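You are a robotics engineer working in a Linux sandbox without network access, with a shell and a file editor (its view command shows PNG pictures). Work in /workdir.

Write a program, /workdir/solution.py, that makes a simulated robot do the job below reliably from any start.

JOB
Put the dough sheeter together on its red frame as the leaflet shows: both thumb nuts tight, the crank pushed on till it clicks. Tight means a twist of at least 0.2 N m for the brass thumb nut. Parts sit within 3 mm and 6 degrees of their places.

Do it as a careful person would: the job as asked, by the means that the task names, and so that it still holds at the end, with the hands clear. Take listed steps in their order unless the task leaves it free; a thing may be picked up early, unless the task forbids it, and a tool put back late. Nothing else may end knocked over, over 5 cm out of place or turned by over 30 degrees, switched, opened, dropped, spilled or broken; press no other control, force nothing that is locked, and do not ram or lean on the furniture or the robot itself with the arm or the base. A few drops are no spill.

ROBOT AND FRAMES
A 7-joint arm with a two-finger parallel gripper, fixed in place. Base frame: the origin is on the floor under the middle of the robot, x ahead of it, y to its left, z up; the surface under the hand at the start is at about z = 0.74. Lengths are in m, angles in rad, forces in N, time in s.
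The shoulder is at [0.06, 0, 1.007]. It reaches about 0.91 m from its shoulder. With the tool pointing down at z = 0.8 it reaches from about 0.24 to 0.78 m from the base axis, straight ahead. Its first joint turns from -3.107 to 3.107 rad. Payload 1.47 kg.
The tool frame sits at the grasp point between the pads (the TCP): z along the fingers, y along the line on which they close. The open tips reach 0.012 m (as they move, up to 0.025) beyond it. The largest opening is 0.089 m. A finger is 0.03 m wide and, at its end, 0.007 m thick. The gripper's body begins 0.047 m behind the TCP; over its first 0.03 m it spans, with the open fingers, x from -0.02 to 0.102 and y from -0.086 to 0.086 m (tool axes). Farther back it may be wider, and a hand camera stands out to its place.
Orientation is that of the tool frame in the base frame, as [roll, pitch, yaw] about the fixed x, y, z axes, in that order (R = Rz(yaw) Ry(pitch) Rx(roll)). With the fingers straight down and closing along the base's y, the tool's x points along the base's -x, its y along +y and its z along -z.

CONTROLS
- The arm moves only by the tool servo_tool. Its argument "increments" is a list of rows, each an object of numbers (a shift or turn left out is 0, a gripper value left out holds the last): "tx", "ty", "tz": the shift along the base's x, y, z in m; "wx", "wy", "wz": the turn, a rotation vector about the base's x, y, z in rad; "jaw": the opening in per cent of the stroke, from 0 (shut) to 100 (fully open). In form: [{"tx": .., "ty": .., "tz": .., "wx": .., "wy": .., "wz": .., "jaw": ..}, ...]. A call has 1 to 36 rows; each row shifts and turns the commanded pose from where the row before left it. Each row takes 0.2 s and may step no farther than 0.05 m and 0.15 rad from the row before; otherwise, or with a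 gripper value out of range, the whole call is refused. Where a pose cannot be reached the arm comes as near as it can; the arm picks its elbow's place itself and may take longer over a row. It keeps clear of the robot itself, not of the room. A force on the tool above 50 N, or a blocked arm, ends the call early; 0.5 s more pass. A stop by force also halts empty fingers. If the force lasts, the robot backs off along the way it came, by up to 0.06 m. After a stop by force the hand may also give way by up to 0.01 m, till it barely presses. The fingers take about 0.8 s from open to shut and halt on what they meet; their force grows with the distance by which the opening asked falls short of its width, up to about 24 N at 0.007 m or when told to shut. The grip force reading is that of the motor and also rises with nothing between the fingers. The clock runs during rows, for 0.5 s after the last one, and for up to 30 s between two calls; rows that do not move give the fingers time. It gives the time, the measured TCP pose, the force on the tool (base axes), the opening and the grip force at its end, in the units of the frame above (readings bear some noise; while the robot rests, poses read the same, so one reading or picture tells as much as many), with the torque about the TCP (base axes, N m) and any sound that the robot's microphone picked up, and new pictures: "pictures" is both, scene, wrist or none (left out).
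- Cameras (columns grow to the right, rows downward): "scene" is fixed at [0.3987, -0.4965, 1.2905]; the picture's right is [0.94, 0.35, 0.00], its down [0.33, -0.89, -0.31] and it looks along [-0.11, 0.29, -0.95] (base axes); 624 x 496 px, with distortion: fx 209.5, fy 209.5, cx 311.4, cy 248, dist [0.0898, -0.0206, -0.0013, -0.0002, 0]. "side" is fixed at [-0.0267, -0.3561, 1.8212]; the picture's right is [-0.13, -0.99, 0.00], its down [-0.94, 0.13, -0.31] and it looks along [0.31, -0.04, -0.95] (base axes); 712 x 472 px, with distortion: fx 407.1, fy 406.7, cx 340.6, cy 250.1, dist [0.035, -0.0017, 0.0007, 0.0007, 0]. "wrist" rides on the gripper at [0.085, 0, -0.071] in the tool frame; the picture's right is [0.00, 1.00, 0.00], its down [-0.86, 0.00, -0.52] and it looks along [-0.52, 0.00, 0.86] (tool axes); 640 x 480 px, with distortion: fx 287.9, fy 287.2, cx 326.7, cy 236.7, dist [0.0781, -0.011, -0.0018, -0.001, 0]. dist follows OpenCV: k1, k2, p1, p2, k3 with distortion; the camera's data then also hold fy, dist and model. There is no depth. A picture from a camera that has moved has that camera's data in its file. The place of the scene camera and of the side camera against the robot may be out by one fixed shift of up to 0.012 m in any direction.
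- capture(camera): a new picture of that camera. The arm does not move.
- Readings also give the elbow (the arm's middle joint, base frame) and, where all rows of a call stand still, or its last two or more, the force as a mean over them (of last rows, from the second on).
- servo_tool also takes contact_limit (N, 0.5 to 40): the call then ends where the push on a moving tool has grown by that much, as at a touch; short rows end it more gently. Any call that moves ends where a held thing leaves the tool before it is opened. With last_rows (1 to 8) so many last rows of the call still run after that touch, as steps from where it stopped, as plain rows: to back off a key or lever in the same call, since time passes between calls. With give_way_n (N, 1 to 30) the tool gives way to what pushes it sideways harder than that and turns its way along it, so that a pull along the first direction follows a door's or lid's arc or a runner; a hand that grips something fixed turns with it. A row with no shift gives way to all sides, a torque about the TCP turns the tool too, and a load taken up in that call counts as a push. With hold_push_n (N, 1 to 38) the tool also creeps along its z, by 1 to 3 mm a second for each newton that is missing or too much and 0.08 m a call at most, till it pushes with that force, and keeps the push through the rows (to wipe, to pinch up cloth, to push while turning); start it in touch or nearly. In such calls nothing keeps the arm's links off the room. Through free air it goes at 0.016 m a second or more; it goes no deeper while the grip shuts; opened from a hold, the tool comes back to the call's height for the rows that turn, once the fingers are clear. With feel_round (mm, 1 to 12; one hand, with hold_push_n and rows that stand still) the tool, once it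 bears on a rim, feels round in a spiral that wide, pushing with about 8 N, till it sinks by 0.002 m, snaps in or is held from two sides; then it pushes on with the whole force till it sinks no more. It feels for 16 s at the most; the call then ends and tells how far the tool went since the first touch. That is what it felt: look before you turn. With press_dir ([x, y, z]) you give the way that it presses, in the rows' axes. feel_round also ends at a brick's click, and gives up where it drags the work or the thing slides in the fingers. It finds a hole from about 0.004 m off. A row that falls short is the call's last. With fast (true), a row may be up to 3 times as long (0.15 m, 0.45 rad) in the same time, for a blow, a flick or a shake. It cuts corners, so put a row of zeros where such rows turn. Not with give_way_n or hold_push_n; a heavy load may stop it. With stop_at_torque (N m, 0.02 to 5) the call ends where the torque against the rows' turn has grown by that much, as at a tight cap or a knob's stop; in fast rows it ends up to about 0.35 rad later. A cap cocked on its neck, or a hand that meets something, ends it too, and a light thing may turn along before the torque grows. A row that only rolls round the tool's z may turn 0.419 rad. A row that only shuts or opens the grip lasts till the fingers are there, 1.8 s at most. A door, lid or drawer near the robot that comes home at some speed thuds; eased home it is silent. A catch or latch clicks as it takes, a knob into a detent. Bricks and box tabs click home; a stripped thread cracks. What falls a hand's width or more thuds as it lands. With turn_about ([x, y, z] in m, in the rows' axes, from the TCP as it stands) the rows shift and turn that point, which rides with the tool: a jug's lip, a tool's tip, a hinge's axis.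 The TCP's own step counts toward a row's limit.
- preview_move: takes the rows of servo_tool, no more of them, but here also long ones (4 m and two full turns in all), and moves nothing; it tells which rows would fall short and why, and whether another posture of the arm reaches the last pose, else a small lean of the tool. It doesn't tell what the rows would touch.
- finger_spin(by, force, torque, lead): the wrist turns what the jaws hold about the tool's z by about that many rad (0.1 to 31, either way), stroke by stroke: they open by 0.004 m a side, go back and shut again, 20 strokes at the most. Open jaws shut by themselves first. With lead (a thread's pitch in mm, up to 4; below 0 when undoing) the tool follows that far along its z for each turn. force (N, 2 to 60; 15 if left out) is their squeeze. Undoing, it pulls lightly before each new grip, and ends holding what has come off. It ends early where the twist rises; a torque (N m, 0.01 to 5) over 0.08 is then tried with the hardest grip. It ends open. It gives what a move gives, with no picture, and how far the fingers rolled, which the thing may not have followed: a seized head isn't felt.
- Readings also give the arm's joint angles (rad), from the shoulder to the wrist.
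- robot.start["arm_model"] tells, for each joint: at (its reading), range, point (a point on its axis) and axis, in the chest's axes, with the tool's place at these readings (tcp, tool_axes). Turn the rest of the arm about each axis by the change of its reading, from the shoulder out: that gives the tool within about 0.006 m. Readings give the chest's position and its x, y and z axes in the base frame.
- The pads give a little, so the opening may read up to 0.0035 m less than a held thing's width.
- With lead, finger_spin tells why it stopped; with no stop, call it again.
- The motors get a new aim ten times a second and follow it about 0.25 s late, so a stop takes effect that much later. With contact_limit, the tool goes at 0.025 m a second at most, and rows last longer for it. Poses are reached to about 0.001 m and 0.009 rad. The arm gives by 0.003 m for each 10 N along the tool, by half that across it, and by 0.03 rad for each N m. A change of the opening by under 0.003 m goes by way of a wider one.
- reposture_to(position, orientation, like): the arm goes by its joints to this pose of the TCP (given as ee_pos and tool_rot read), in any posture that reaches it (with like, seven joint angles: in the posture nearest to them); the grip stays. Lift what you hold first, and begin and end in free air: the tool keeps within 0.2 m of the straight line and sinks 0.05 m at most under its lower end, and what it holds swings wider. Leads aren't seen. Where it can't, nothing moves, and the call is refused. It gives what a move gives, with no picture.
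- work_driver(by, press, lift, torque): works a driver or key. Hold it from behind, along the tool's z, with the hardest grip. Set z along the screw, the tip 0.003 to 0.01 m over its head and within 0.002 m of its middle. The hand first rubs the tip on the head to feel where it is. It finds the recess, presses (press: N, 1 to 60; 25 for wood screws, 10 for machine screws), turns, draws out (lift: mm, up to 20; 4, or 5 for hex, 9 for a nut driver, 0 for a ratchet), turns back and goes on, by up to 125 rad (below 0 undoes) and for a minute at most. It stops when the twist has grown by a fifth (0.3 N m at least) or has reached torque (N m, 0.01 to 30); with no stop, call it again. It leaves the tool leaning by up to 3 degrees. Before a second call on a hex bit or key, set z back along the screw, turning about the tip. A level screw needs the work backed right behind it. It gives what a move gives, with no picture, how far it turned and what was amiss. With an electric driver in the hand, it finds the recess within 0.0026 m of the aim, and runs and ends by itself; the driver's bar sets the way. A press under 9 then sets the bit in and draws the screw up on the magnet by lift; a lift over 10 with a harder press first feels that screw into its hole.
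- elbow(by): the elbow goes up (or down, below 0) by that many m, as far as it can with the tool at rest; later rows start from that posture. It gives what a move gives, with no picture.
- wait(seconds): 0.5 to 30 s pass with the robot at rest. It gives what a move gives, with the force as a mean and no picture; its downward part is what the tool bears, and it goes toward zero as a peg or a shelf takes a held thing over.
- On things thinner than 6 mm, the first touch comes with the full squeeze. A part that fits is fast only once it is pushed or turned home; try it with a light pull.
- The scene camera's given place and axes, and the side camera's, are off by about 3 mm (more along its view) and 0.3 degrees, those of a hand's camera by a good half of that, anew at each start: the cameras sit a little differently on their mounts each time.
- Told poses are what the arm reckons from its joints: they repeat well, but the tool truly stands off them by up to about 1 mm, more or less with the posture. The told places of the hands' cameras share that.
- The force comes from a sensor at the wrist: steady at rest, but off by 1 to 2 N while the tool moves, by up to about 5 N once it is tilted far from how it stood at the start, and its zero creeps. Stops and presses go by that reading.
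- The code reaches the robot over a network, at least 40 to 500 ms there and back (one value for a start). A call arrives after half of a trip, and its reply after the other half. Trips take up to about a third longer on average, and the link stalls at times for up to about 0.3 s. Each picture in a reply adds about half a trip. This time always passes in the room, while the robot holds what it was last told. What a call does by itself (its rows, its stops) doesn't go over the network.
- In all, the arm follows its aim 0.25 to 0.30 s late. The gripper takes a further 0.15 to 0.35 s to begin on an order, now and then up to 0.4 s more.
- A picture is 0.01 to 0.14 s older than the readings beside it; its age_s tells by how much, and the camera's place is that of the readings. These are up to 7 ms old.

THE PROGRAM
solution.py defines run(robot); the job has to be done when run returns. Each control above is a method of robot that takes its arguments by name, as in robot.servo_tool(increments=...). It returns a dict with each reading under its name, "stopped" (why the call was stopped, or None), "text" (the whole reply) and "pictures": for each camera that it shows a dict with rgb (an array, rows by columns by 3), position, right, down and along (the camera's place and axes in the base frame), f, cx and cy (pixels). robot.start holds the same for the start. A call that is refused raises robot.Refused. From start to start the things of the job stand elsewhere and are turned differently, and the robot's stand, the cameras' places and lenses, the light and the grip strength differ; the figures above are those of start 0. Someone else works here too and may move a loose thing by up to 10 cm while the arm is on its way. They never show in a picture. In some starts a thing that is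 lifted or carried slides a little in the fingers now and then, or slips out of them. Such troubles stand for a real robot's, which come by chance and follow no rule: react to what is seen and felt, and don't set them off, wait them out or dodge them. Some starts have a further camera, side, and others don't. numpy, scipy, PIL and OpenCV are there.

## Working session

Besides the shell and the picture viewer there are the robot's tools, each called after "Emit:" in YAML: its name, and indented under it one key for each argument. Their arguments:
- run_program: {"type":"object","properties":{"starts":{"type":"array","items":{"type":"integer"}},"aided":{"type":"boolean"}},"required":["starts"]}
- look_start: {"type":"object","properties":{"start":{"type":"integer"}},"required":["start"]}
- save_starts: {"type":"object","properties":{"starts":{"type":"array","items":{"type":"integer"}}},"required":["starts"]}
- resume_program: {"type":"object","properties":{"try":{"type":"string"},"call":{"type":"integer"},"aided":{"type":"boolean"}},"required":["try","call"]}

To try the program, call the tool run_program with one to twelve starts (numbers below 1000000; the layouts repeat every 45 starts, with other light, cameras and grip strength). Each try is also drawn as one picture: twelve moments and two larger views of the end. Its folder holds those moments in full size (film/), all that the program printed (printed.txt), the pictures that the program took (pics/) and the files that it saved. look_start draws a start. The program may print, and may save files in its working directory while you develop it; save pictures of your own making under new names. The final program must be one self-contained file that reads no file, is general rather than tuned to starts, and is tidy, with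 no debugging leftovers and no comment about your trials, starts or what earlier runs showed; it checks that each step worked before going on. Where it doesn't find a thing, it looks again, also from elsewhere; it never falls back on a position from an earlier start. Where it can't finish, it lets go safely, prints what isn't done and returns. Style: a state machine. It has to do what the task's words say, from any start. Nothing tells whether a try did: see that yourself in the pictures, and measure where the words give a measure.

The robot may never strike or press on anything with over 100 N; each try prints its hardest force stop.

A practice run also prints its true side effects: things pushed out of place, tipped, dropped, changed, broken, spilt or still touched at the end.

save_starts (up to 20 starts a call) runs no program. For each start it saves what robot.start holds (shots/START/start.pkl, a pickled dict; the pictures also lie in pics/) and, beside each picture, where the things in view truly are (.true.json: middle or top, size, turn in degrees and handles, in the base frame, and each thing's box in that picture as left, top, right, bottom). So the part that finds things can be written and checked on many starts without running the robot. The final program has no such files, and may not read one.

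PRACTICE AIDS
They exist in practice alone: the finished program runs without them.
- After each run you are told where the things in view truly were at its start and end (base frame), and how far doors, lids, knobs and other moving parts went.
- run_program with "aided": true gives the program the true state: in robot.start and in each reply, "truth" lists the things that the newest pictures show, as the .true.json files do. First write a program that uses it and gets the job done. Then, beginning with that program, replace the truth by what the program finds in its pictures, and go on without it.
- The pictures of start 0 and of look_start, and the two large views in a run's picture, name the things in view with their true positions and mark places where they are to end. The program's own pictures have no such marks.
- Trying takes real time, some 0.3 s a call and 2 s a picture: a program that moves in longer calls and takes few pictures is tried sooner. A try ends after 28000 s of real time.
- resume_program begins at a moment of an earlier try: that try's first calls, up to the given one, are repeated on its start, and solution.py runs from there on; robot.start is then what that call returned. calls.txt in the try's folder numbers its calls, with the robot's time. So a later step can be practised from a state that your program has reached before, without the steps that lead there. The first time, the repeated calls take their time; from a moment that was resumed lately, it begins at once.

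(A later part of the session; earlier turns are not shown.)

```bash
cd /workdir; sed -n 330,640p src/h_job.py
```

```text
                return self.find
            scene.add(kind, place)
        self.part, self.missing, self.searches = scene.things[-1], None, 0
        return self.choose

    def approach(self):
        """Looks at the part from just above its grasp."""
        part, pick = self.part, self.plan.pick
        top = apply(part.pose, part.shape.corners)[:, 2].max()
        hover = moved(pick.tool, (top + 0.035 - lowest(fingers_at(pick.opening), pick.tool)) * UP)
        self.travel(hover, pick.opening)
        self.move([hover], still=1, picture=True)
        view = self.arm.view()
        self.scene.things.remove(part)
        lyings = [shift(*-part.middle[:2]) @ part.pose]
        if part.kind is WHITE and abs(part.pose[2, 2]) > 0.99:
            lyings.append(lyings[0] @ NOTCH_OVER)
        rating, place = self.scene.match(part.kind, part.middle, [view], lyings, 0.008)
        unturned = self.scene.match(part.kind, part.middle, [view], lyings, 0.008, np.radians(np.arange(-9, 10, 3)))
        rating, place = unturned if unturned[0] > rating - 0.05 else (rating, place)
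        self.scene.things.append(part)
        self.note("look", rating, twist_of(inv(part.pose) @ place) * 1000)
        if rating < 0.23:
            self.lose(fallen=False)
            raise Trouble("it is not where it was")
        turned_over = place[2, 2] * part.pose[2, 2] < -0.9
        part.pose = place
        if part.kind is DRIVE:
            rating, part.pose = self.scene.long_end(part, [view])
            for other in self.scene.loose(IDLER) if rating < 0.05 else []:
                part.pose, other.pose = other.pose, part.pose
                raise Trouble("this is the short roller")
        plan = self.planner.transfer(part, part.pose, self.alike_goals(self.plan.place.goal))
        if turned_over or not plan:
            self.part = None
            raise Trouble("it lies otherwise than it seemed")
        self.plan = plan
        change = twist_of(inv(pick.tool) @ self.plan.pick.tool)
        if np.linalg.norm(change[:3]) < 0.02 and np.linalg.norm(change[3:]) < 0.3:
            return self.grasp
        self.setbacks += 1
        return self.approach if self.setbacks <= MOST_SETBACKS else self.finish

    def grasp(self):
        arm, pick, grasp = self.arm, self.plan.pick, self.plan.grasp
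        self.planner.spurned.append(grasp)
        self.move([moved(pick.tool, (arm.tool[2, 3] - pick.tool[2, 3] - 0.02) * UP)], opening=pick.opening)
        self.move([pick.tool], step=0.005, contact_limit=8)
        arm.set_opening(0)
        if not self.holding():
            raise Trouble("the fingers did not close on the part")
        self.held = inv(grasp.pose)
        self.held[[0, 2], 3] += (inv(arm.tool) @ pick.tool)[[0, 2], 3]
        self.place, self.misfits = self.plan.place, 0
        self.move([moved(arm.tool, 0.01 * UP), moved(arm.tool, 0.04 * UP)], step=[0.005, 0.015], still=1, picture=True)
        return self.carry

    def holding(self):
        width = self.plan.grasp.width
        return max(0.0004, width - 0.005) < self.arm.opening < width + 0.003

    # ------------------------------------------------------------ states: putting it in place

    def carry(self):
        """Takes the part to its goal, or to a free spot where it no longer sits well in the fingers."""
        part, planner = self.part, self.planner
        if not self.holding():
            raise Trouble("it left the fingers")
        self.see_held(self.arm.view())
        grasp = Grasp(inv(self.held), self.plan.grasp.width, 0.0)
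        goals = self.alike_goals(self.goal)
        slide = twist_of(self.held @ self.plan.grasp.pose)
        if self.misfits >= 2:
            place = None
        elif self.misfits == 0 and np.linalg.norm(slide[:3]) < 0.002 and np.linalg.norm(slide[3:]) < 0.03:
            place = self.place
        else:
            place = planner.placing(part, grasp, goals, slack=0.002)
        for spot in [] if place else planner.free_spots(part):
            place = place or planner.placing(part, grasp, planner.stages(part.kind, spot, LOOK_ALIKES[part.kind]),
                                             slack=0.007)
        if not place:
            raise Trouble("there is no place for it as it is held")
        self.place = place
        staging = self.goal.seat is None
        room = 0.025 if part.kind is CRANK else 0.01
        self.travel(self.target(0.03 if staging else self.step.entry + room), picture=True)
        return self.set_down if staging else self.align

    def set_down(self):
        """Puts the part on the table, to be taken afresh."""
        self.see_held(self.arm.view())
        self.arm.follow([self.target(0.006), self.target(-0.004)], step=[0.005, 0.001], contact_limit=3)
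        if not self.holding() or self.height() > 0.008:
            self.scene.mark_taken(apply(self.goal.pose, self.part.shape.middle))
            self.misfits = 2
            raise Trouble("it did not reach the table")
        return self.release

    def align(self):
        arm = self.arm
        for _ in range(3):
            view = arm.view()
            self.see_held(view)
            self.see_frame([view])
            target = self.target(self.step.entry + 0.005)
            near = np.linalg.norm((target - arm.tool)[:3, 3]) < 0.02
            self.note("miss", self.miss())
            self.move([target], step=0.005, still=1, picture=not near, contact_limit=8)
            if near:
                break
        return {FEED: self.lean_in, NUT: self.start_nut, CRANK: self.push_on}.get(self.part.kind, self.insert)

    def lower(self, heights, steps, limit=6):
        """Brings the part toward its seat till it touches."""
        give = 3 + 5 * float(ramp(tilt_of(self.arm.tool), 0.45, 0.7))
        self.arm.follow([self.target(height) for height in heights], step=steps, contact_limit=limit, give_way_n=give)
        self.note("lower", self.miss())
        if not self.holding():
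            raise Trouble("it left the fingers")

    def feel(self, push):
        """Feels round on a rim for the way in, then eases the push."""
        for options in (dict(hold_push_n=push, feel_round=3), dict(hold_push_n=1)):
            self.arm.follow([], still=4, press_dir=(-self.out).tolist(), **options)
            self.note("felt", self.miss())

    def insert(self):
        entry = self.step.entry
        self.lower([entry + 0.002, entry - 0.003, 0.003, -0.003], [0.005, 0.001, 0.005, 0.001])
        if 0.003 < self.height() < entry + 0.005:
            self.feel(8)
        if self.height() > 0.003:
            raise Trouble("it did not reach its seat")
        return self.release

    def lean_in(self):
        """Sets a feed table into its pockets corner first, so that their rims guide it."""
        near = np.sign(inv(self.held)[0, 3]) or 1.0
        outer = -np.sign((inv(self.goal.pose) @ self.frame.pose)[1, 3])
        corner = shift(*FEED_CORNER * [near, outer])
        self.arm.follow([self.goal.pose @ corner @ pose(np.multiply(offset, MM) * [near, outer, 1],
                                                        (-outer * across, near * along, 0)) @ inv(self.held @ corner)
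                         for offset, along, across in LEAN_IN], step=0.002, contact_limit=8)
        self.note("leant", self.miss())
        self.lower([-0.003], 0.001)
        if self.height() > 0.003:
            raise Trouble("it did not reach its seat")
        return self.release

    def start_nut(self):
        """Sets the nut on the start of its thread."""
        arm, entry = self.arm, self.step.entry
        self.lower([entry + 0.002, 0.003], [0.003, 0.001], 3)
        if entry - 0.003 < self.height() < entry + 0.005:
            self.feel(5)
        if self.height() > entry - 0.003:
            raise Trouble("it did not go onto its stud")
        foot = (arm.tool @ self.held)[:3, 3]
        self.round_nut = shift(*foot) @ rot_z(heading(arm.tool[:3, 1]) + np.pi / 2) @ shift(z=NUT_TO_TOOL) @ DOWN
        arm.set_opening(self.place.opening)
        self.leave_part(self.tighten)
        return self.tighten

    def tighten(self):
        """Turns the nut down till the twist rises to the torque."""
        arm = self.arm
        if np.linalg.norm((arm.tool - self.round_nut)[:3, 3]) > 0.025:
            self.travel(moved(self.round_nut, 0.04 * UP), self.place.opening)
        self.move([self.round_nut], step=0.003, still=1, contact_limit=6)
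        for _ in range(6):
            stopped = arm.spin(by=20, lead=THREAD_PITCH_MM, torque=NUT_TORQUE)
            self.note("spun", (arm.tool[:3, 3] - self.part.pose[:3, 3] - NUT_TO_TOOL * UP) * 1000)
            if stopped and "rose to the torque" in stopped:
                self.pending = self.check
                self.withdraw()
                return self.check
            if arm.tool[2, 3] < self.part.pose[2, 3] + NUT_TO_TOOL - 0.001:
                arm.rise_to(self.part.pose[2, 3] + NUT_TO_TOOL + 0.002)
        self.setbacks += 2
        raise Trouble("it does not get tight")

    def push_on(self):
        """Pushes the crank onto the roller's end till it clicks."""
        entry, self.arm.sounds = self.step.entry, ""
        self.lower([entry + 0.002, -0.004], [0.003, 0.001], 5)
        if not self.clicked() and 0.004 < self.height() < entry + 0.005:
            self.feel(6)
        for limit in (8, 15):
            if not self.clicked() and self.height() < entry - 0.003:
                self.lower([-0.006], 0.001, limit)
        if not self.clicked() and not self.holds_fast():
            raise Trouble("it did not click")
        return self.release

    def clicked(self):
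        return self.height() < 0.004 and any(sound in self.arm.sounds for sound in ("snap", "click"))

    def holds_fast(self):
        """Tries the part with a light pull."""
        return self.height() < 0.003 and self.arm.follow([self.target(0.008)], step=0.001, contact_limit=3) is not None

    def leave_part(self, pending):
        """From now on the part counts as standing at its goal, and the work goes on with the pending state."""
        self.part.pose, self.part.seat = self.goal.pose, self.goal.seat
        self.held, self.pending = None, pending
        self.planner.spurned.clear()

    def withdraw(self):
        self.move([moved(self.arm.tool, length * self.out) for length in (0.01, 0.04)], step=[0.005, 0.015])
        self.arm.rise_to(CLEAR_HEIGHT)

    def release(self):
        self.arm.follow([], still=3, give_way_n=2)
        self.arm.set_opening(self.place.opening)
        self.leave_part(None if self.goal.seat is None else self.tick_off if self.part.kind is CRANK else self.check)
        self.withdraw()
        return self.pending or self.choose

    def sitting(self, part, views):
        """How well the pictures bear out the part in its seat; and another pose near it, if that fits them better."""
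        blockers, out = self.scene.blockers(part), way_out(part, Goal(part.pose, 0.0, part.seat))
        seated = backing(part.shape, fit(part.shape, part.pose, views, spread(0.001, 0.02), blockers), views, blockers)
        others = [fit(part.shape, moved(part.pose, height * out), views, spread(0.003, 0.1), blockers, (5, 4, 3, 2, 2, 1.5))
                  for height in np.arange(0, self.step.entry + 0.004, 0.004)]
        rating, other = max(((backing(part.shape, T, views, blockers).rating, T) for T in others), key=first)
        off = twist_of(inv(part.pose) @ other)
        self.note("check", np.array([seated.rating, rating]), off * 1000, seated.amount)
        astray = np.linalg.norm(off[:3]) > 0.003 or np.linalg.norm(off[3:]) > 0.1
        return seated.rating, other if astray and rating > max(0.25, seated.rating + 0.08) else None

    def check(self):
        """Sees that the part sits in its seat, from several sides where one picture leaves a doubt."""
        part, views = self.part, [self.arm.view()]
        self.see_frame(views)
        rating, other = self.sitting(part, views)
        if rating < 0.25 or other is not None:
            rating, other = self.sitting(part, views + self.look_round(part.middle, 0.97))
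        if part.kind is NUT:
            if other is not None:
                self.pending = self.tighten
                raise Trouble("it is not down on the bridge")
        elif other is not None:
            part.pose, part.seat, self.pending = other, None, None
            raise Trouble("it does not sit in its seat")
        elif rating < 0.12:
            self.lose(fallen=True)
            raise Trouble("it does not show in its seat")
        return self.tick_off

    def tick_off(self):
        seats = self.step.seats
        seats.pop(int(np.argmin([np.linalg.norm((self.part.seat - seat)[:2, 3]) for seat in seats])))
        self.setbacks, self.pending = 0, None
        return self.choose

    def finish(self):
        """Says what is left undone, and lifts the hand clear."""
        left = [f"{len(step.seats)} x {step.kind.name}" for step in self.steps if step.seats]
        print("not done: " + ", ".join(left) if left else "the sheeter is put together")
        self.arm.rise_to(TABLE_Z + 0.3)
        return None

    # ------------------------------------------------------------ states: after a setback

    def recover(self):
        """Gets the hand clear, then takes the work up again from what is known."""
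        arm = self.arm
        if self.held is not None:
            self.part.pose = arm.tool @ self.held
            if self.holding():
                self.misfits += 1 if self.setbacks <= MOST_SETBACKS else 2
                arm.follow([moved(arm.tool, np.clip(self.step.entry + 0.008 - self.height(), 0, 0.1) * self.out)], step=0.005)
            else:
                self.lose(fallen=True)
        if self.held is None and self.plan and arm.opening < self.plan.pick.opening - 0.004:
            arm.set_opening(self.plan.grasp.width + 0.008)
        arm.rise_to(CLEAR_HEIGHT, 0.015)
        arm.straighten()
        if not self.frame_seen:
            return self.find_frame if self.frame else self.survey
        if self.held is not None:
            return self.carry
        if self.setbacks > MOST_SETBACKS:
            return self.finish
        return self.pending or (self.find if self.missing else self.choose)

    def find_frame(self):
        frame, scene = self.frame, self.scene
        views = self.look_round(frame.middle, 1.0)
        everything, scene.things = scene.things, [t for t in scene.things if t.seat is None and t is not frame]
        yaws = np.radians(np.arange(-45, 46, 3))
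        rating, place = scene.match(FRAME, frame.middle, views, [shift(*-frame.middle[:2]) @ frame.pose], 0.13, yaws)
        scene.things = everything
        if rating < 0.15:
            raise Trouble("the frame does not show")
        self.set_frame(place)
        return self.recover

    def give_up(self):
        """Lowers what is still held till it rests on something, and opens the fingers."""
        if self.held is not None:
            self.arm.follow([moved(self.arm.tool, (TABLE_Z - self.arm.tool[2, 3]) * UP)], step=0.005, contact_limit=3)
            self.arm.set_opening(self.arm.opening + 0.008)
        return self.finish


def run(robot):
    Job(robot).run()
```

```bash
cd /workdir; diff src_bak_024/f_arm.py src/f_arm.py; cat dv/tuck.py; cat dv/log.py; cat src/a_head.py
```

```text
7d6
< TURNED_OVER = 2.0
33c32
<         self.limits[3, 0], self.limits[4] = 0.72, (-4.7, 4.7)
---
>         self.limits[3, 0], self.limits[[4, 6]] = 0.72, (-3.6, 3.6)
59c58
<         """Joint angles for each pose, and whether they reach it; the wrist turns over only where it has to."""
---
>         """Joint angles with the elbow up for each pose, and whether they reach it."""
61,71c60
<         guess = self.natural(targets)
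<         q, reached = self.refine(targets, guess)
<         tucked = np.flatnonzero((q[:, 3] > 2.4) & ((q[:, 5] < 0.1) | ~reached) & (np.abs(guess[:, 6]) > 1.5))
<         if len(tucked):
<             guess[:, 1:] = np.c_[np.tile([-0.1, 0, 2.8, np.pi, 0.4], (len(q), 1)), wrap(guess[:, 6] - np.pi)]
<             other, works = self.refine(targets[tucked], guess[tucked])
<             q[tucked[works]], reached[tucked[works]] = other[works], True
<         q[:, 4] = wrap(q[:, 4])
<         return q, reached
< 
<     def refine(self, targets, q):
---
>         q = self.natural(targets)
169,170c158,159
<         """Goes back into the elbow-up posture, high over the table, if the wrist has swung out of it."""
<         if np.abs(self.chain.solve([self.tool])[0][0] - self.joints)[4:].max() > 1.2 or abs(self.joints[4]) > TURNED_OVER:
---
>         """Goes back into the elbow-up posture, high over the table, if the arm has swung out of it."""
>         if np.abs(self.chain.solve([self.tool])[0][0] - self.joints).max() > 1.2 or self.joints[5] < 0.2:

def run(robot):
    np.set_printoptions(precision=2,suppress=True,linewidth=200)
    out=open('log.txt','w'); Job.note=lambda *a:None
    job=Job(robot); arm=job.arm; B=shift(0.06,0,TABLE_Z)@rot_z(np.pi/2)
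    arm.rise_to(1.1); arm.set_opening(0.022); home=B@shift(0.42,0,0.33)@DOWN; arm.reposture(home)
    for r,yaw in CASES:
        sc=job.scene=Scene.__new__(Scene); sc.things=[]; sc.top=np.ones(MAP_SIZE[::-1],np.uint8); sc.bare=sc.top.copy()
        job.steps=leaflet_steps(); f=job.frame=sc.add(FRAME,B@shift(r)@rot_z(np.pi+np.radians(yaw))); P=job.planner=Planner(arm.chain,sc)
        for s in job.steps[:-1]:
            for seat in s.seats: sc.add(s.kind,f.pose@seat).seat=seat
        job.steps=job.steps[-1:]
        job.part=sc.add(CRANK,shift(0.06)@rot_z(np.pi/2+0.6)@shift(0.47)@rot_z(np.pi/2)@CRANK.usual[0])
        plan=job.plan=P.transfer(job.part,job.part.pose,job.goals(job.step.seats))
        s=f'{r} {yaw} '
        if not plan: print(s,'no plan',file=out,flush=True); continue
        s+=f'{np.degrees(tilt_of(plan.pick.tool)):.0f}/{np.degrees(tilt_of(plan.place.tool)):.0f} {plan.cost:.1f} want {arm.chain.solve([plan.place.tool])[0][0]}'
        def rep(n): return f'\n   {n} {arm.joints} F{np.array(arm.reply["wrist_force"])} t{arm.reply["t"]}'
        try:
            job.held=None; job.travel(moved(plan.pick.tool,0.06*UP)); job.held=inv(plan.grasp.pose); job.place=plan.place; s+=rep('pick')
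            tg=job.target(job.step.entry+0.025); good=None
            for path in itertools.islice(P.routes(arm.tool,tg,job.shapes(),job.obstacles()),5):
                k=int(np.ceil(len(path)/30)); pts=path[::-k][::-1]+[job.target(job.step.entry+0.005),job.target(0)]; rows=[]; last=arm.tool
                for T in pts:
                    rows.append(dict(zip(("tx","ty","tz","wx","wy","wz"),np.r_[T[:3,3]-last[:3,3],rotvec_of(T@inv(last))].tolist()))); last=T
                rr=robot.preview_move(increments=rows); s+=f'\n   pv z{path[-1][2,3]:.2f} n{len(rows)} {arm.chain.solve([path[-1]])[0][0][4:]} {list(rr) if r==0.45 and yaw==20 else ""} '+rr['text'][:260].replace('\n',' / ')
                if 'short' not in rr['text'].replace('falls short','').replace('fall short',''): good=path; break
                good=good or path
            job.move(good,still=1); s+=rep('travel')
            job.move([job.target(job.step.entry+0.005)],step=0.005,still=1,contact_limit=8); s+=rep('align')+f' {job.miss()[3:]} M{arm.reply["ft_torque"]}' 
            st=arm.follow([job.target(0)],step=0.001,contact_limit=5,give_way_n=8); s+=rep('in')+f' {job.miss()} {st}'
            job.held=None; job.withdraw(); s+=rep('out')
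        except Exception as e: s+=rep('FAIL')+f' {e!r} '+' '.join(l for l in arm.reply['text'].split('\n') if 'reach' in l)[:300]
        arm.rise_to(1.1); arm.reposture(home); s+=f' home {np.linalg.norm((arm.tool-home)[:3,3]):.3f}'
        print(s,file=out,flush=True)
CASES=[(0.45,20),(0.52,-15),(0.6,-4),(0.43,0),(0.43,10),(0.45,-10),(0.47,0),(0.48,-9),(0.47,-20),(0.5,-5),(0.53,0),(0.57,3)]
import pickle,time,traceback
np.set_printoptions(precision=2,suppress=True,linewidth=200)
LOG=open('log.txt','w')
def say(*a):
    _print(*[round(x,2) if isinstance(x,float) else (np.array(x) if isinstance(x,tuple) and x and isinstance(x[0],float) else x) for x in a],file=LOG,flush=True)
DUMP=[]; CALLS=[0]; SHOTS=[]
class Spy:
    def __init__(s,r): s.r=r; s.start=r.start; s.Refused=r.Refused
    def __getattr__(s,n):
        def call(**k):
            r=getattr(s.r,n)(**k); CALLS[0]+=1
            rows=k.get('increments',[]); o={a:b for a,b in k.items() if a not in('increments','pictures','position','orientation','like')}
            if 'ee_pos' in r:
                extra=[l for l in r['text'].split('\n') if l.split(':')[0] not in ('t','ee_pos','tool_rot','wrist_force','mean force','ft_torque','gripper_width','finger_force','joint angles','elbow','chest position','chest axes',"joints allow a turn about the tool's z of")]
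                say(f"   #{CALLS[0]} t{r['t']} {n[:5]}{len(rows)}",o or '',np.array(r['ee_pos'])*1000,'F',np.array(r['wrist_force']),'M',np.array(r['ft_torque']),f"w{r['gripper_width']*1000:.1f}",'q357',np.array(r['joint angles'])[2::2],'el',round(r['elbow'][2],2),'PIC' if r['pictures'] else '',' | '.join(extra).replace('the force on the tool changed by as much as was asked; the commanded pose now lies on the row\'s line, as far along as the tool got','TOUCH')[:400])
            return r
        return call
Job.note=lambda self,*a: say('  ',*a)
_view=Arm.view
def view(self):
    v=_view(self); v.call=CALLS[0]; SHOTS.append(v)
    DUMP.append(dict(call=v.call,pic=self.reply['pictures']['wrist'],tool=self.tool,opening=self.opening)); return v
Arm.view=view
def draw(job,v,name):
    im=np.clip(v.image,0,255).astype(np.uint8)
    for t in job.scene.things:
        if t.kind in (LEAFLET,TIN) or v.covers(t.middle,t.shape.radius) or t is job.part:
            for p in v.outline(t.shape,t.pose,job.scene.blockers(t),500)[1]: im[int(p[1]+.5),int(p[0]+.5)]=(0,255,255) if t is job.part else (0,255,0)
    cv2.putText(im,name,(5,20),0,0.6,(255,255,0),2); cv2.imwrite(f'v_{name}.jpg',im[...,::-1],[1,92])
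STOP=globals().get('STOP')
KINDS={k.name:k for k in (FRAME,LEAFLET,REST,TIN,TRAY,WHITE,BLUE,DRIVE,IDLER,FEED,BRIDGE,NUT,CRANK)}
def plain(x):
    if hasattr(x,'_fields'): return (type(x).__name__,[plain(y) for y in x])
    return x
def named(x):
    if isinstance(x,tuple): return globals()[x[0]](*[named(y) for y in x[1]])
    return x
def freeze(job,state):
    th=job.scene.things
    return dict(state=state and state.__name__,things=[(t.kind.name,t.pose,t.seat) for t in th],part=th.index(job.part) if job.part in th else None,chroma=job.scene.chroma,top=np.packbits(job.scene.top),bare=np.packbits(job.scene.bare),
        steps=[s.seats for s in job.steps],plan=plain(job.plan),place=plain(job.place),held=job.held,err=job.arm.camera_error,chain=job.arm.chain.__dict__)
def thaw(job,d):
    sc=job.scene=Scene.__new__(Scene); sc.log=[]; sc.things=[]; sc.chroma=d['chroma']; sc.top=np.unpackbits(d['top']).reshape(MAP_SIZE[::-1])
    sc.bare=np.unpackbits(d.get('bare',d['top'])).reshape(MAP_SIZE[::-1]); job.frame_seen=True
    for n,p,s in d['things']: sc.add(KINDS[n],p).seat=s
    job.arm.chain.__dict__.update(d['chain'])
    job.frame=sc.things[0]; job.planner=Planner(job.arm.chain,sc); job.part=sc.things[d['part']] if d['part'] is not None else None
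    job.steps=job.steps[-len(d['steps']):]
    for s,seats in zip(job.steps,d['steps']): s.seats=seats
    job.plan,job.place,job.held,job.arm.camera_error=named(d['plan']),named(d['place']),d['held'],d['err']
    return getattr(job,globals().get('STATE') or d['state'])
_print=print
def print(*a): say('!!',*a); _print(*[str(x)[:150] for x in a])
def run(robot):
    if 'FROZEN' in globals() and 'arm_model' not in robot.start: robot.start['arm_model']=FROZEN['model']
    job=Job(Spy(robot)); state=thaw(job,FROZEN) if 'FROZEN' in globals() else job.survey; CALLS[0]=globals().get('CALL0',0); t0=time.process_time()
    try:
        while state:
            name=state.__name__
            say(f'== {name} {job.step.kind.name if job.steps else ""} cpu{time.process_time()-t0:.0f} MB{__import__("resource").getrusage(0).ru_maxrss//1024}')
            state=job.advance(state) if hasattr(job,'advance') else state()
            if name=='survey':
                say('cam',twist_of(job.arm.camera_error)*1000,' '.join(f"{k.name.replace(' ','')[:5]}{r[0]*100:.0f}" for k,r in job.scene.log))
            if name in('choose','approach') and job.plan:
                p=job.plan; say(f'   plan {p.cost:.1f} grasp {p.grasp.cost:.1f} pick {p.pick.cost:.1f} tilt {np.degrees(tilt_of(p.pick.tool)):.0f} open {p.pick.opening*1000:.0f} place {p.place.cost:.1f} tilt {np.degrees(tilt_of(p.place.tool)):.0f}')
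            if name in ('choose','align') and job.plan: pickle.dump(freeze(job,state),open(f'st_{CALLS[0]}.pkl','wb'))
            if SHOTS and job.scene:
                for v in (SHOTS if name in('survey','find','review') else SHOTS[-1:]): draw(job,v,f'{v.call:03d}_{name}')
                SHOTS.clear()
                DUMP[-1].update(state=name,err=job.arm.camera_error,things=[(t.kind.name,t.pose,t.seat,t is job.part) for t in job.scene.things],held=job.held,grasp=job.plan and tuple(job.plan.grasp))
            if STOP and STOP(job,state) or job.setbacks>globals().get('SB',7): break
    except Exception:
        say(traceback.format_exc()); print(traceback.format_exc()[-100:])
        if SHOTS and job.scene: draw(job,SHOTS[-1],f'{SHOTS[-1].call:03d}_error')
    pickle.dump(DUMP,open('dump.pkl','wb'))
    print('left:',[(s.kind.name,len(s.seats)) for s in job.steps][:2])
"""Assembles the dough sheeter on its red frame, in the order of the leaflet."""
import collections
import functools
import itertools
import operator

import cv2
import numpy as np
from scipy.spatial import ConvexHull
from scipy.spatial.transform import Rotation

MM = 0.001
TABLE_Z = 0.74
UP = np.array([0.0, 0.0, 1.0])
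first = operator.itemgetter(0)


# ---------------------------------------------------------------- poses

def unit(v):
    v = np.asarray(v, float)
    return v / np.linalg.norm(v)


def wrap(angle, period=2 * np.pi):
    return (angle + period / 2) % period - period / 2


def pose(position=(0, 0, 0), rotvec=(0, 0, 0)):
    T = np.eye(4)
    T[:3, :3] = cv2.Rodrigues(np.asarray(rotvec, float))[0]
    T[:3, 3] = position
    return T


def shift(x=0.0, y=0.0, z=0.0):
    return pose((x, y, z))


def rot_x(a):
    return pose(rotvec=(a, 0, 0))


def rot_y(a):
    return pose(rotvec=(0, a, 0))


def rot_z(a):
    return pose(rotvec=(0, 0, a))


def inv(T):
    out = np.eye(4)
    out[:3, :3] = T[:3, :3].T
    out[:3, 3] = -T[:3, :3].T @ T[:3, 3]
    return out


def apply(T, points):
    return np.asarray(points, float) @ T[:3, :3].T + T[:3, 3]


def rotvec_of(T):
    return Rotation.from_matrix(T[:3, :3]).as_rotvec()


def twist_of(T):
    return np.r_[T[:3, 3], rotvec_of(T)]


def heading(v):
    return float(np.arctan2(v[1], v[0]))


def adjoint(T):
    """Carries a small (shift, turn) from the axes of T into the outer axes."""
    A = np.zeros((6, 6))
    A[:3, :3] = A[3:, 3:] = T[:3, :3]
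    A[:3, 3:] = np.cross(T[:3, 3], T[:3, :3].T).T
    return A


def moved(T, offset):
    out = T.copy()
    out[:3, 3] += offset
    return out
```

```bash
cd /workdir; cat ed.py; sed -n 55,100p src_bak_024/f_arm.py; cat tmp/t49.py; cat src/c_models.py
```

```text
def sub(f,a,b):
    f='/workdir/src/'+f+'.py' if '.' not in f else f
    s=open(f).read(); assert a in s,(f,a); open(f,'w').write(s.replace(a,b))
def cut(f,a,b,new):
    f='/workdir/src/'+f+'.py' if '.' not in f else f
    s=open(f).read(); i=s.index(a); j=s.index(b,i) if b else len(s); open(f,'w').write(s[:i]+new+s[j:])
        q[:, 6] = np.arctan2(-np.sum(targets[:, :3, 0] * side, axis=1), -np.sum(targets[:, :3, 1] * side, axis=1))
        return q

    def solve(self, targets):
        """Joint angles for each pose, and whether they reach it; the wrist turns over only where it has to."""
        targets = np.array(targets)
        guess = self.natural(targets)
        q, reached = self.refine(targets, guess)
        tucked = np.flatnonzero((q[:, 3] > 2.4) & ((q[:, 5] < 0.1) | ~reached) & (np.abs(guess[:, 6]) > 1.5))
        if len(tucked):
            guess[:, 1:] = np.c_[np.tile([-0.1, 0, 2.8, np.pi, 0.4], (len(q), 1)), wrap(guess[:, 6] - np.pi)]
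            other, works = self.refine(targets[tucked], guess[tucked])
            q[tucked[works]], reached[tucked[works]] = other[works], True
        q[:, 4] = wrap(q[:, 4])
        return q, reached

    def refine(self, targets, q):
        ease = np.array([1, 1, 0.15, 1, 1, 1, 1])
        for _ in range(30):
            T, points, axes = self.forward(q)
            turn = Rotation.from_matrix(targets[:, :3, :3] @ T[:, :3, :3].transpose(0, 2, 1)).as_rotvec()
            error = np.c_[targets[:, :3, 3] - T[:, :3, 3], 0.3 * turn]
            reached = np.linalg.norm(error, axis=1) < 5e-4
            if reached.all():
                break
            J = np.concatenate([np.cross(axes, T[:, None, :3, 3] - points), 0.3 * axes], axis=2) * ease[:, None]
            square = J.transpose(0, 2, 1) @ J + 1e-4 * np.eye(6)
            step = (J @ np.linalg.solve(square, error[..., None]))[..., 0] * ease
            step *= 0.4 / np.maximum(0.4, np.abs(step).max(axis=1, keepdims=True))
            q = np.clip(q + step, self.limits[:, 0], self.limits[:, 1])
        return q, reached


class Arm:
    """Moves the tool, and keeps the last readings."""

    def __init__(self, robot):
        self.robot = robot
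        self.chain = Kinematics(robot.start)
        self.reply = robot.start
        self.camera_error = np.eye(4)
        self.sounds = ""

    @property
    def tool(self):
        T = pose(self.reply["ee_pos"])
from dry import *
def crank_case(r,bearing,yaw,seed):
    rng=np.random.default_rng(seed)
    job=layout(2); sc=job.scene; sc.things=sc.things[:1]
    f=job.frame; f.pose=shift(0.06,0,TABLE_Z)@rot_z(bearing)@shift(r)@rot_z(yaw)
    b=heading(f.middle); u=np.array([np.cos(b),np.sin(b),0])
    for d in np.arange(0.1,0.3,0.005):
        L=moved(shift(*f.middle[:2],TABLE_Z)@rot_z(b),d*u)
        if gap(LEAFLET.shape,L,f.shape,f.pose,0.03)>0.024: sc.add(LEAFLET,L); break
    job.choose_crank_side()
    for s in job.steps[:-1]:
        for seat in s.seats: sc.add(s.kind,job.frame.pose@seat).seat=seat
    job.steps=job.steps[-1:]
    while True:
        T=shift(0.06)@rot_z(rng.uniform(-0.9,0.5))@shift(rng.uniform(0.32,0.65))@rot_z(rng.uniform(0,6.3))@CRANK.usual[0]
        if T[0,3]>0.33 and all(gap(CRANK.shape,T,t.shape,t.pose,0.05)>0.04 for t in sc.things): break
    sc.add(CRANK,T); m=go(job,job.choose); w=[x for x in m.split() if '/' in x]
    return '+'.join(x[3:] for x in w) if 'put together' in m and m.count('!')==1 else 'FAIL'+('(noway)' if 'no way to' in m else m[-60:])
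for r in map(float,sys.argv[1].split(',')):
    print(r,' '.join(f'{yaw}:'+crank_case(r,0.0,np.radians(yaw),yaw+90) for yaw in (-75,-50,-35,-20,-8,0,10,25,40,60,90)),flush=True)


def frame_solids():
    post = prism([(12.6, 43.8), (33.9, 43.8), (33.9, 116), (15.1, 116), (12.6, 111)], 0, (74.1, 85.9))
    fence = (11.8, 18.4)
    quarter = [post, box((65.8, 68.5), (19.3, 81), fence), box((52.3, 65.8), (19.3, 21.9), fence),
               box((52.3, 65.8), (78.3, 81), fence)]
    half = mirrored(quarter, 1, -1, 1) + [
        box((74.1, 85.9), (-33.9, 33.9), (11.8, 43.8)), box((56.7, 59.4), (-13.7, 13.7), fence),
        rod(2, (80, -23), [(116, 3), (138.7, 3), (139.6, 2.2)], 16)]
    return mirrored(half, -1, -1, 1) + [box((-109.6, 109.6), (-87.7, 87.7), (0, 11.8))]


def block_solids(height, notch_below):
    """An H-shaped block that rides on the posts, with a half-round notch on top."""
    angles = np.linspace(0, np.pi / 2, 5)
    ys, deep = 5.5 * np.sin(angles), 5.5 * np.cos(angles)
    top, foot = height - 0.1 - deep, 0.1 + deep * notch_below
    zs = (0.1, height - 0.1)
    half = [prism([(ys[i], foot[i]), (ys[i + 1], foot[i + 1]), (ys[i + 1], top[i + 1]), (ys[i], top[i])],
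                  0, (-10.55, 10.55)) for i in range(4)]
    half += [box((-10.55, 10.55), (5.5, 12), zs)] + mirrored([box((6.67, 10.55), (12, 16.9), zs)], -1, 1, 1)
    return mirrored(half, 1, -1, 1)


def tray_solids():
    walls = [box((-55.3, 55.3), (14.9, 17.3), (0, 17.9)), box((52.9, 55.3), (-14.9, 14.9), (0, 17.9))]
    return mirrored(walls, -1, -1, 1) + [box((-52.9, 52.9), (-14.9, 14.9), (0, 2))]


def roller_solids(drive):
    solids = [rod(0, (0, 0), [(-a, r), (b, r)], 24) for a, b, r in
              ((59.5, 59.5, 15), (67.4, 67.4, 8), (93.6, 99.6 if drive else 93.6, 5))]
    return solids + [rod(0, (0, 0), [(99.6, 3.7), (115.4, 3.7)], 24)] * drive


def rest_solids():
    chocks = [box((43.5, 53.4), ys, (7.7, 16)) for ys in ((16, 22), (50, 56))]
    return [box((-59.8, 59.8), (-65.6, 65.6), (0, 7.7))] + mirrored(mirrored(chocks, -1, 1, 1), 1, -1, 1)


def table_solids():
    return mirrored([box((62.2, 64.8), (-26.8, 26.8), (0, 82.3))], -1, 1, 1) + [
        box((-62.2, 62.2), (-26.5, 26.5), (50.6, 65.4))]


def bridge_solids():
    hole = rod(2, (80, -23), [(7.8, 3.6), (8.05, 3.6)], 12)
    return [box((-93.8, 93.8), (-31.9, 31.9), (0, 7.8)), box((-34.3, 34.3), (-8.5, 8.5), (7.8, 29.8))] + mirrored(
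        [hole], -1, -1, 1)


def nut_solids():
    return [rod(2, (0, 0), [(6, 12.85), (16, 12.85), (16.9, 12)], 32), rod(2, (0, 0), [(0, 9), (6, 9)], 20),
            rod(2, (0, 0), [(16.9, 3.85), (17.15, 3.85)], 16)]


def crank_solids():
    """The hub's socket opens downward at the origin."""
    return [rod(2, (0, 0), [(0, 10.8), (16.3, 10.8)]), rod(2, (40, 0), [(0, 10), (16.3, 10)]),
            box((-9.6, 50.3), (-9.3, 9.3), (16.3, 25.4)), rod(2, (40, 0), [(25.4, 6.3), (30, 9), (58, 9), (62, 6.1)])]


def leaflet_solids():
    """The sheet leans back from its lower edge, which lies along y."""
    return [prism([(0, 2), (148.5, 259.2), (149.5, 258.7), (1, 1.5)], 1, (-210, 210))]


def fingertip(opening):
    """How far the tips reach beyond the tool's origin at this opening."""
    return float(np.interp(opening, [0.02, 0.035, 0.045, 0.062, 0.075, 0.089],
                           [0.025, 0.0242, 0.023, 0.0199, 0.0166, 0.0122]))


@functools.cache
def fingers_shape(opening_mm):
    pad, tip = opening_mm / 2, fingertip(opening_mm * MM) / MM
    outline = [(-11, tip), (11, tip), (15, tip - 4), (15, tip - 43), (-15, tip - 43), (-15, tip - 4)]
    elbow = min(pad + 44, 86)
    finger = [prism(outline, 1, (pad, pad + 6.8)), box((-9, 9), (pad + 6.8, pad + 13), (tip - 43, tip - 19)),
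              prism([(pad, tip - 42), (pad + 16, tip - 41), (elbow, tip - 66), (elbow, -80), (35, -95),
                     (10, -70)], 0, (-17, 17))]
    return Shape(mirrored(finger, 1, -1, 1), spacing=4)


def fingers_at(opening):
    """The fingers at this opening, in tool axes."""
    return fingers_shape(round(opening / MM))


HAND_BODY = Shape([box((-20, 30), (-36, 36), (-46, -77)),
                   np.vstack([box((-20, 20), (-40, 40), (-70,)), box((-40, 40), (-52, 52), (-110, -150))]),
                   box((66, 102), (-25, 25), (-97, -55)), box((-56, -34), (-26, 26), (-128, -72)),
                   prism([(30, -130), (40, -130), (80, -88), (70, -84)], 1, (-6, 6)),
                   rod(2, (0, 0), [(-290, 55), (-150, 50)], 8)], spacing=6)
```

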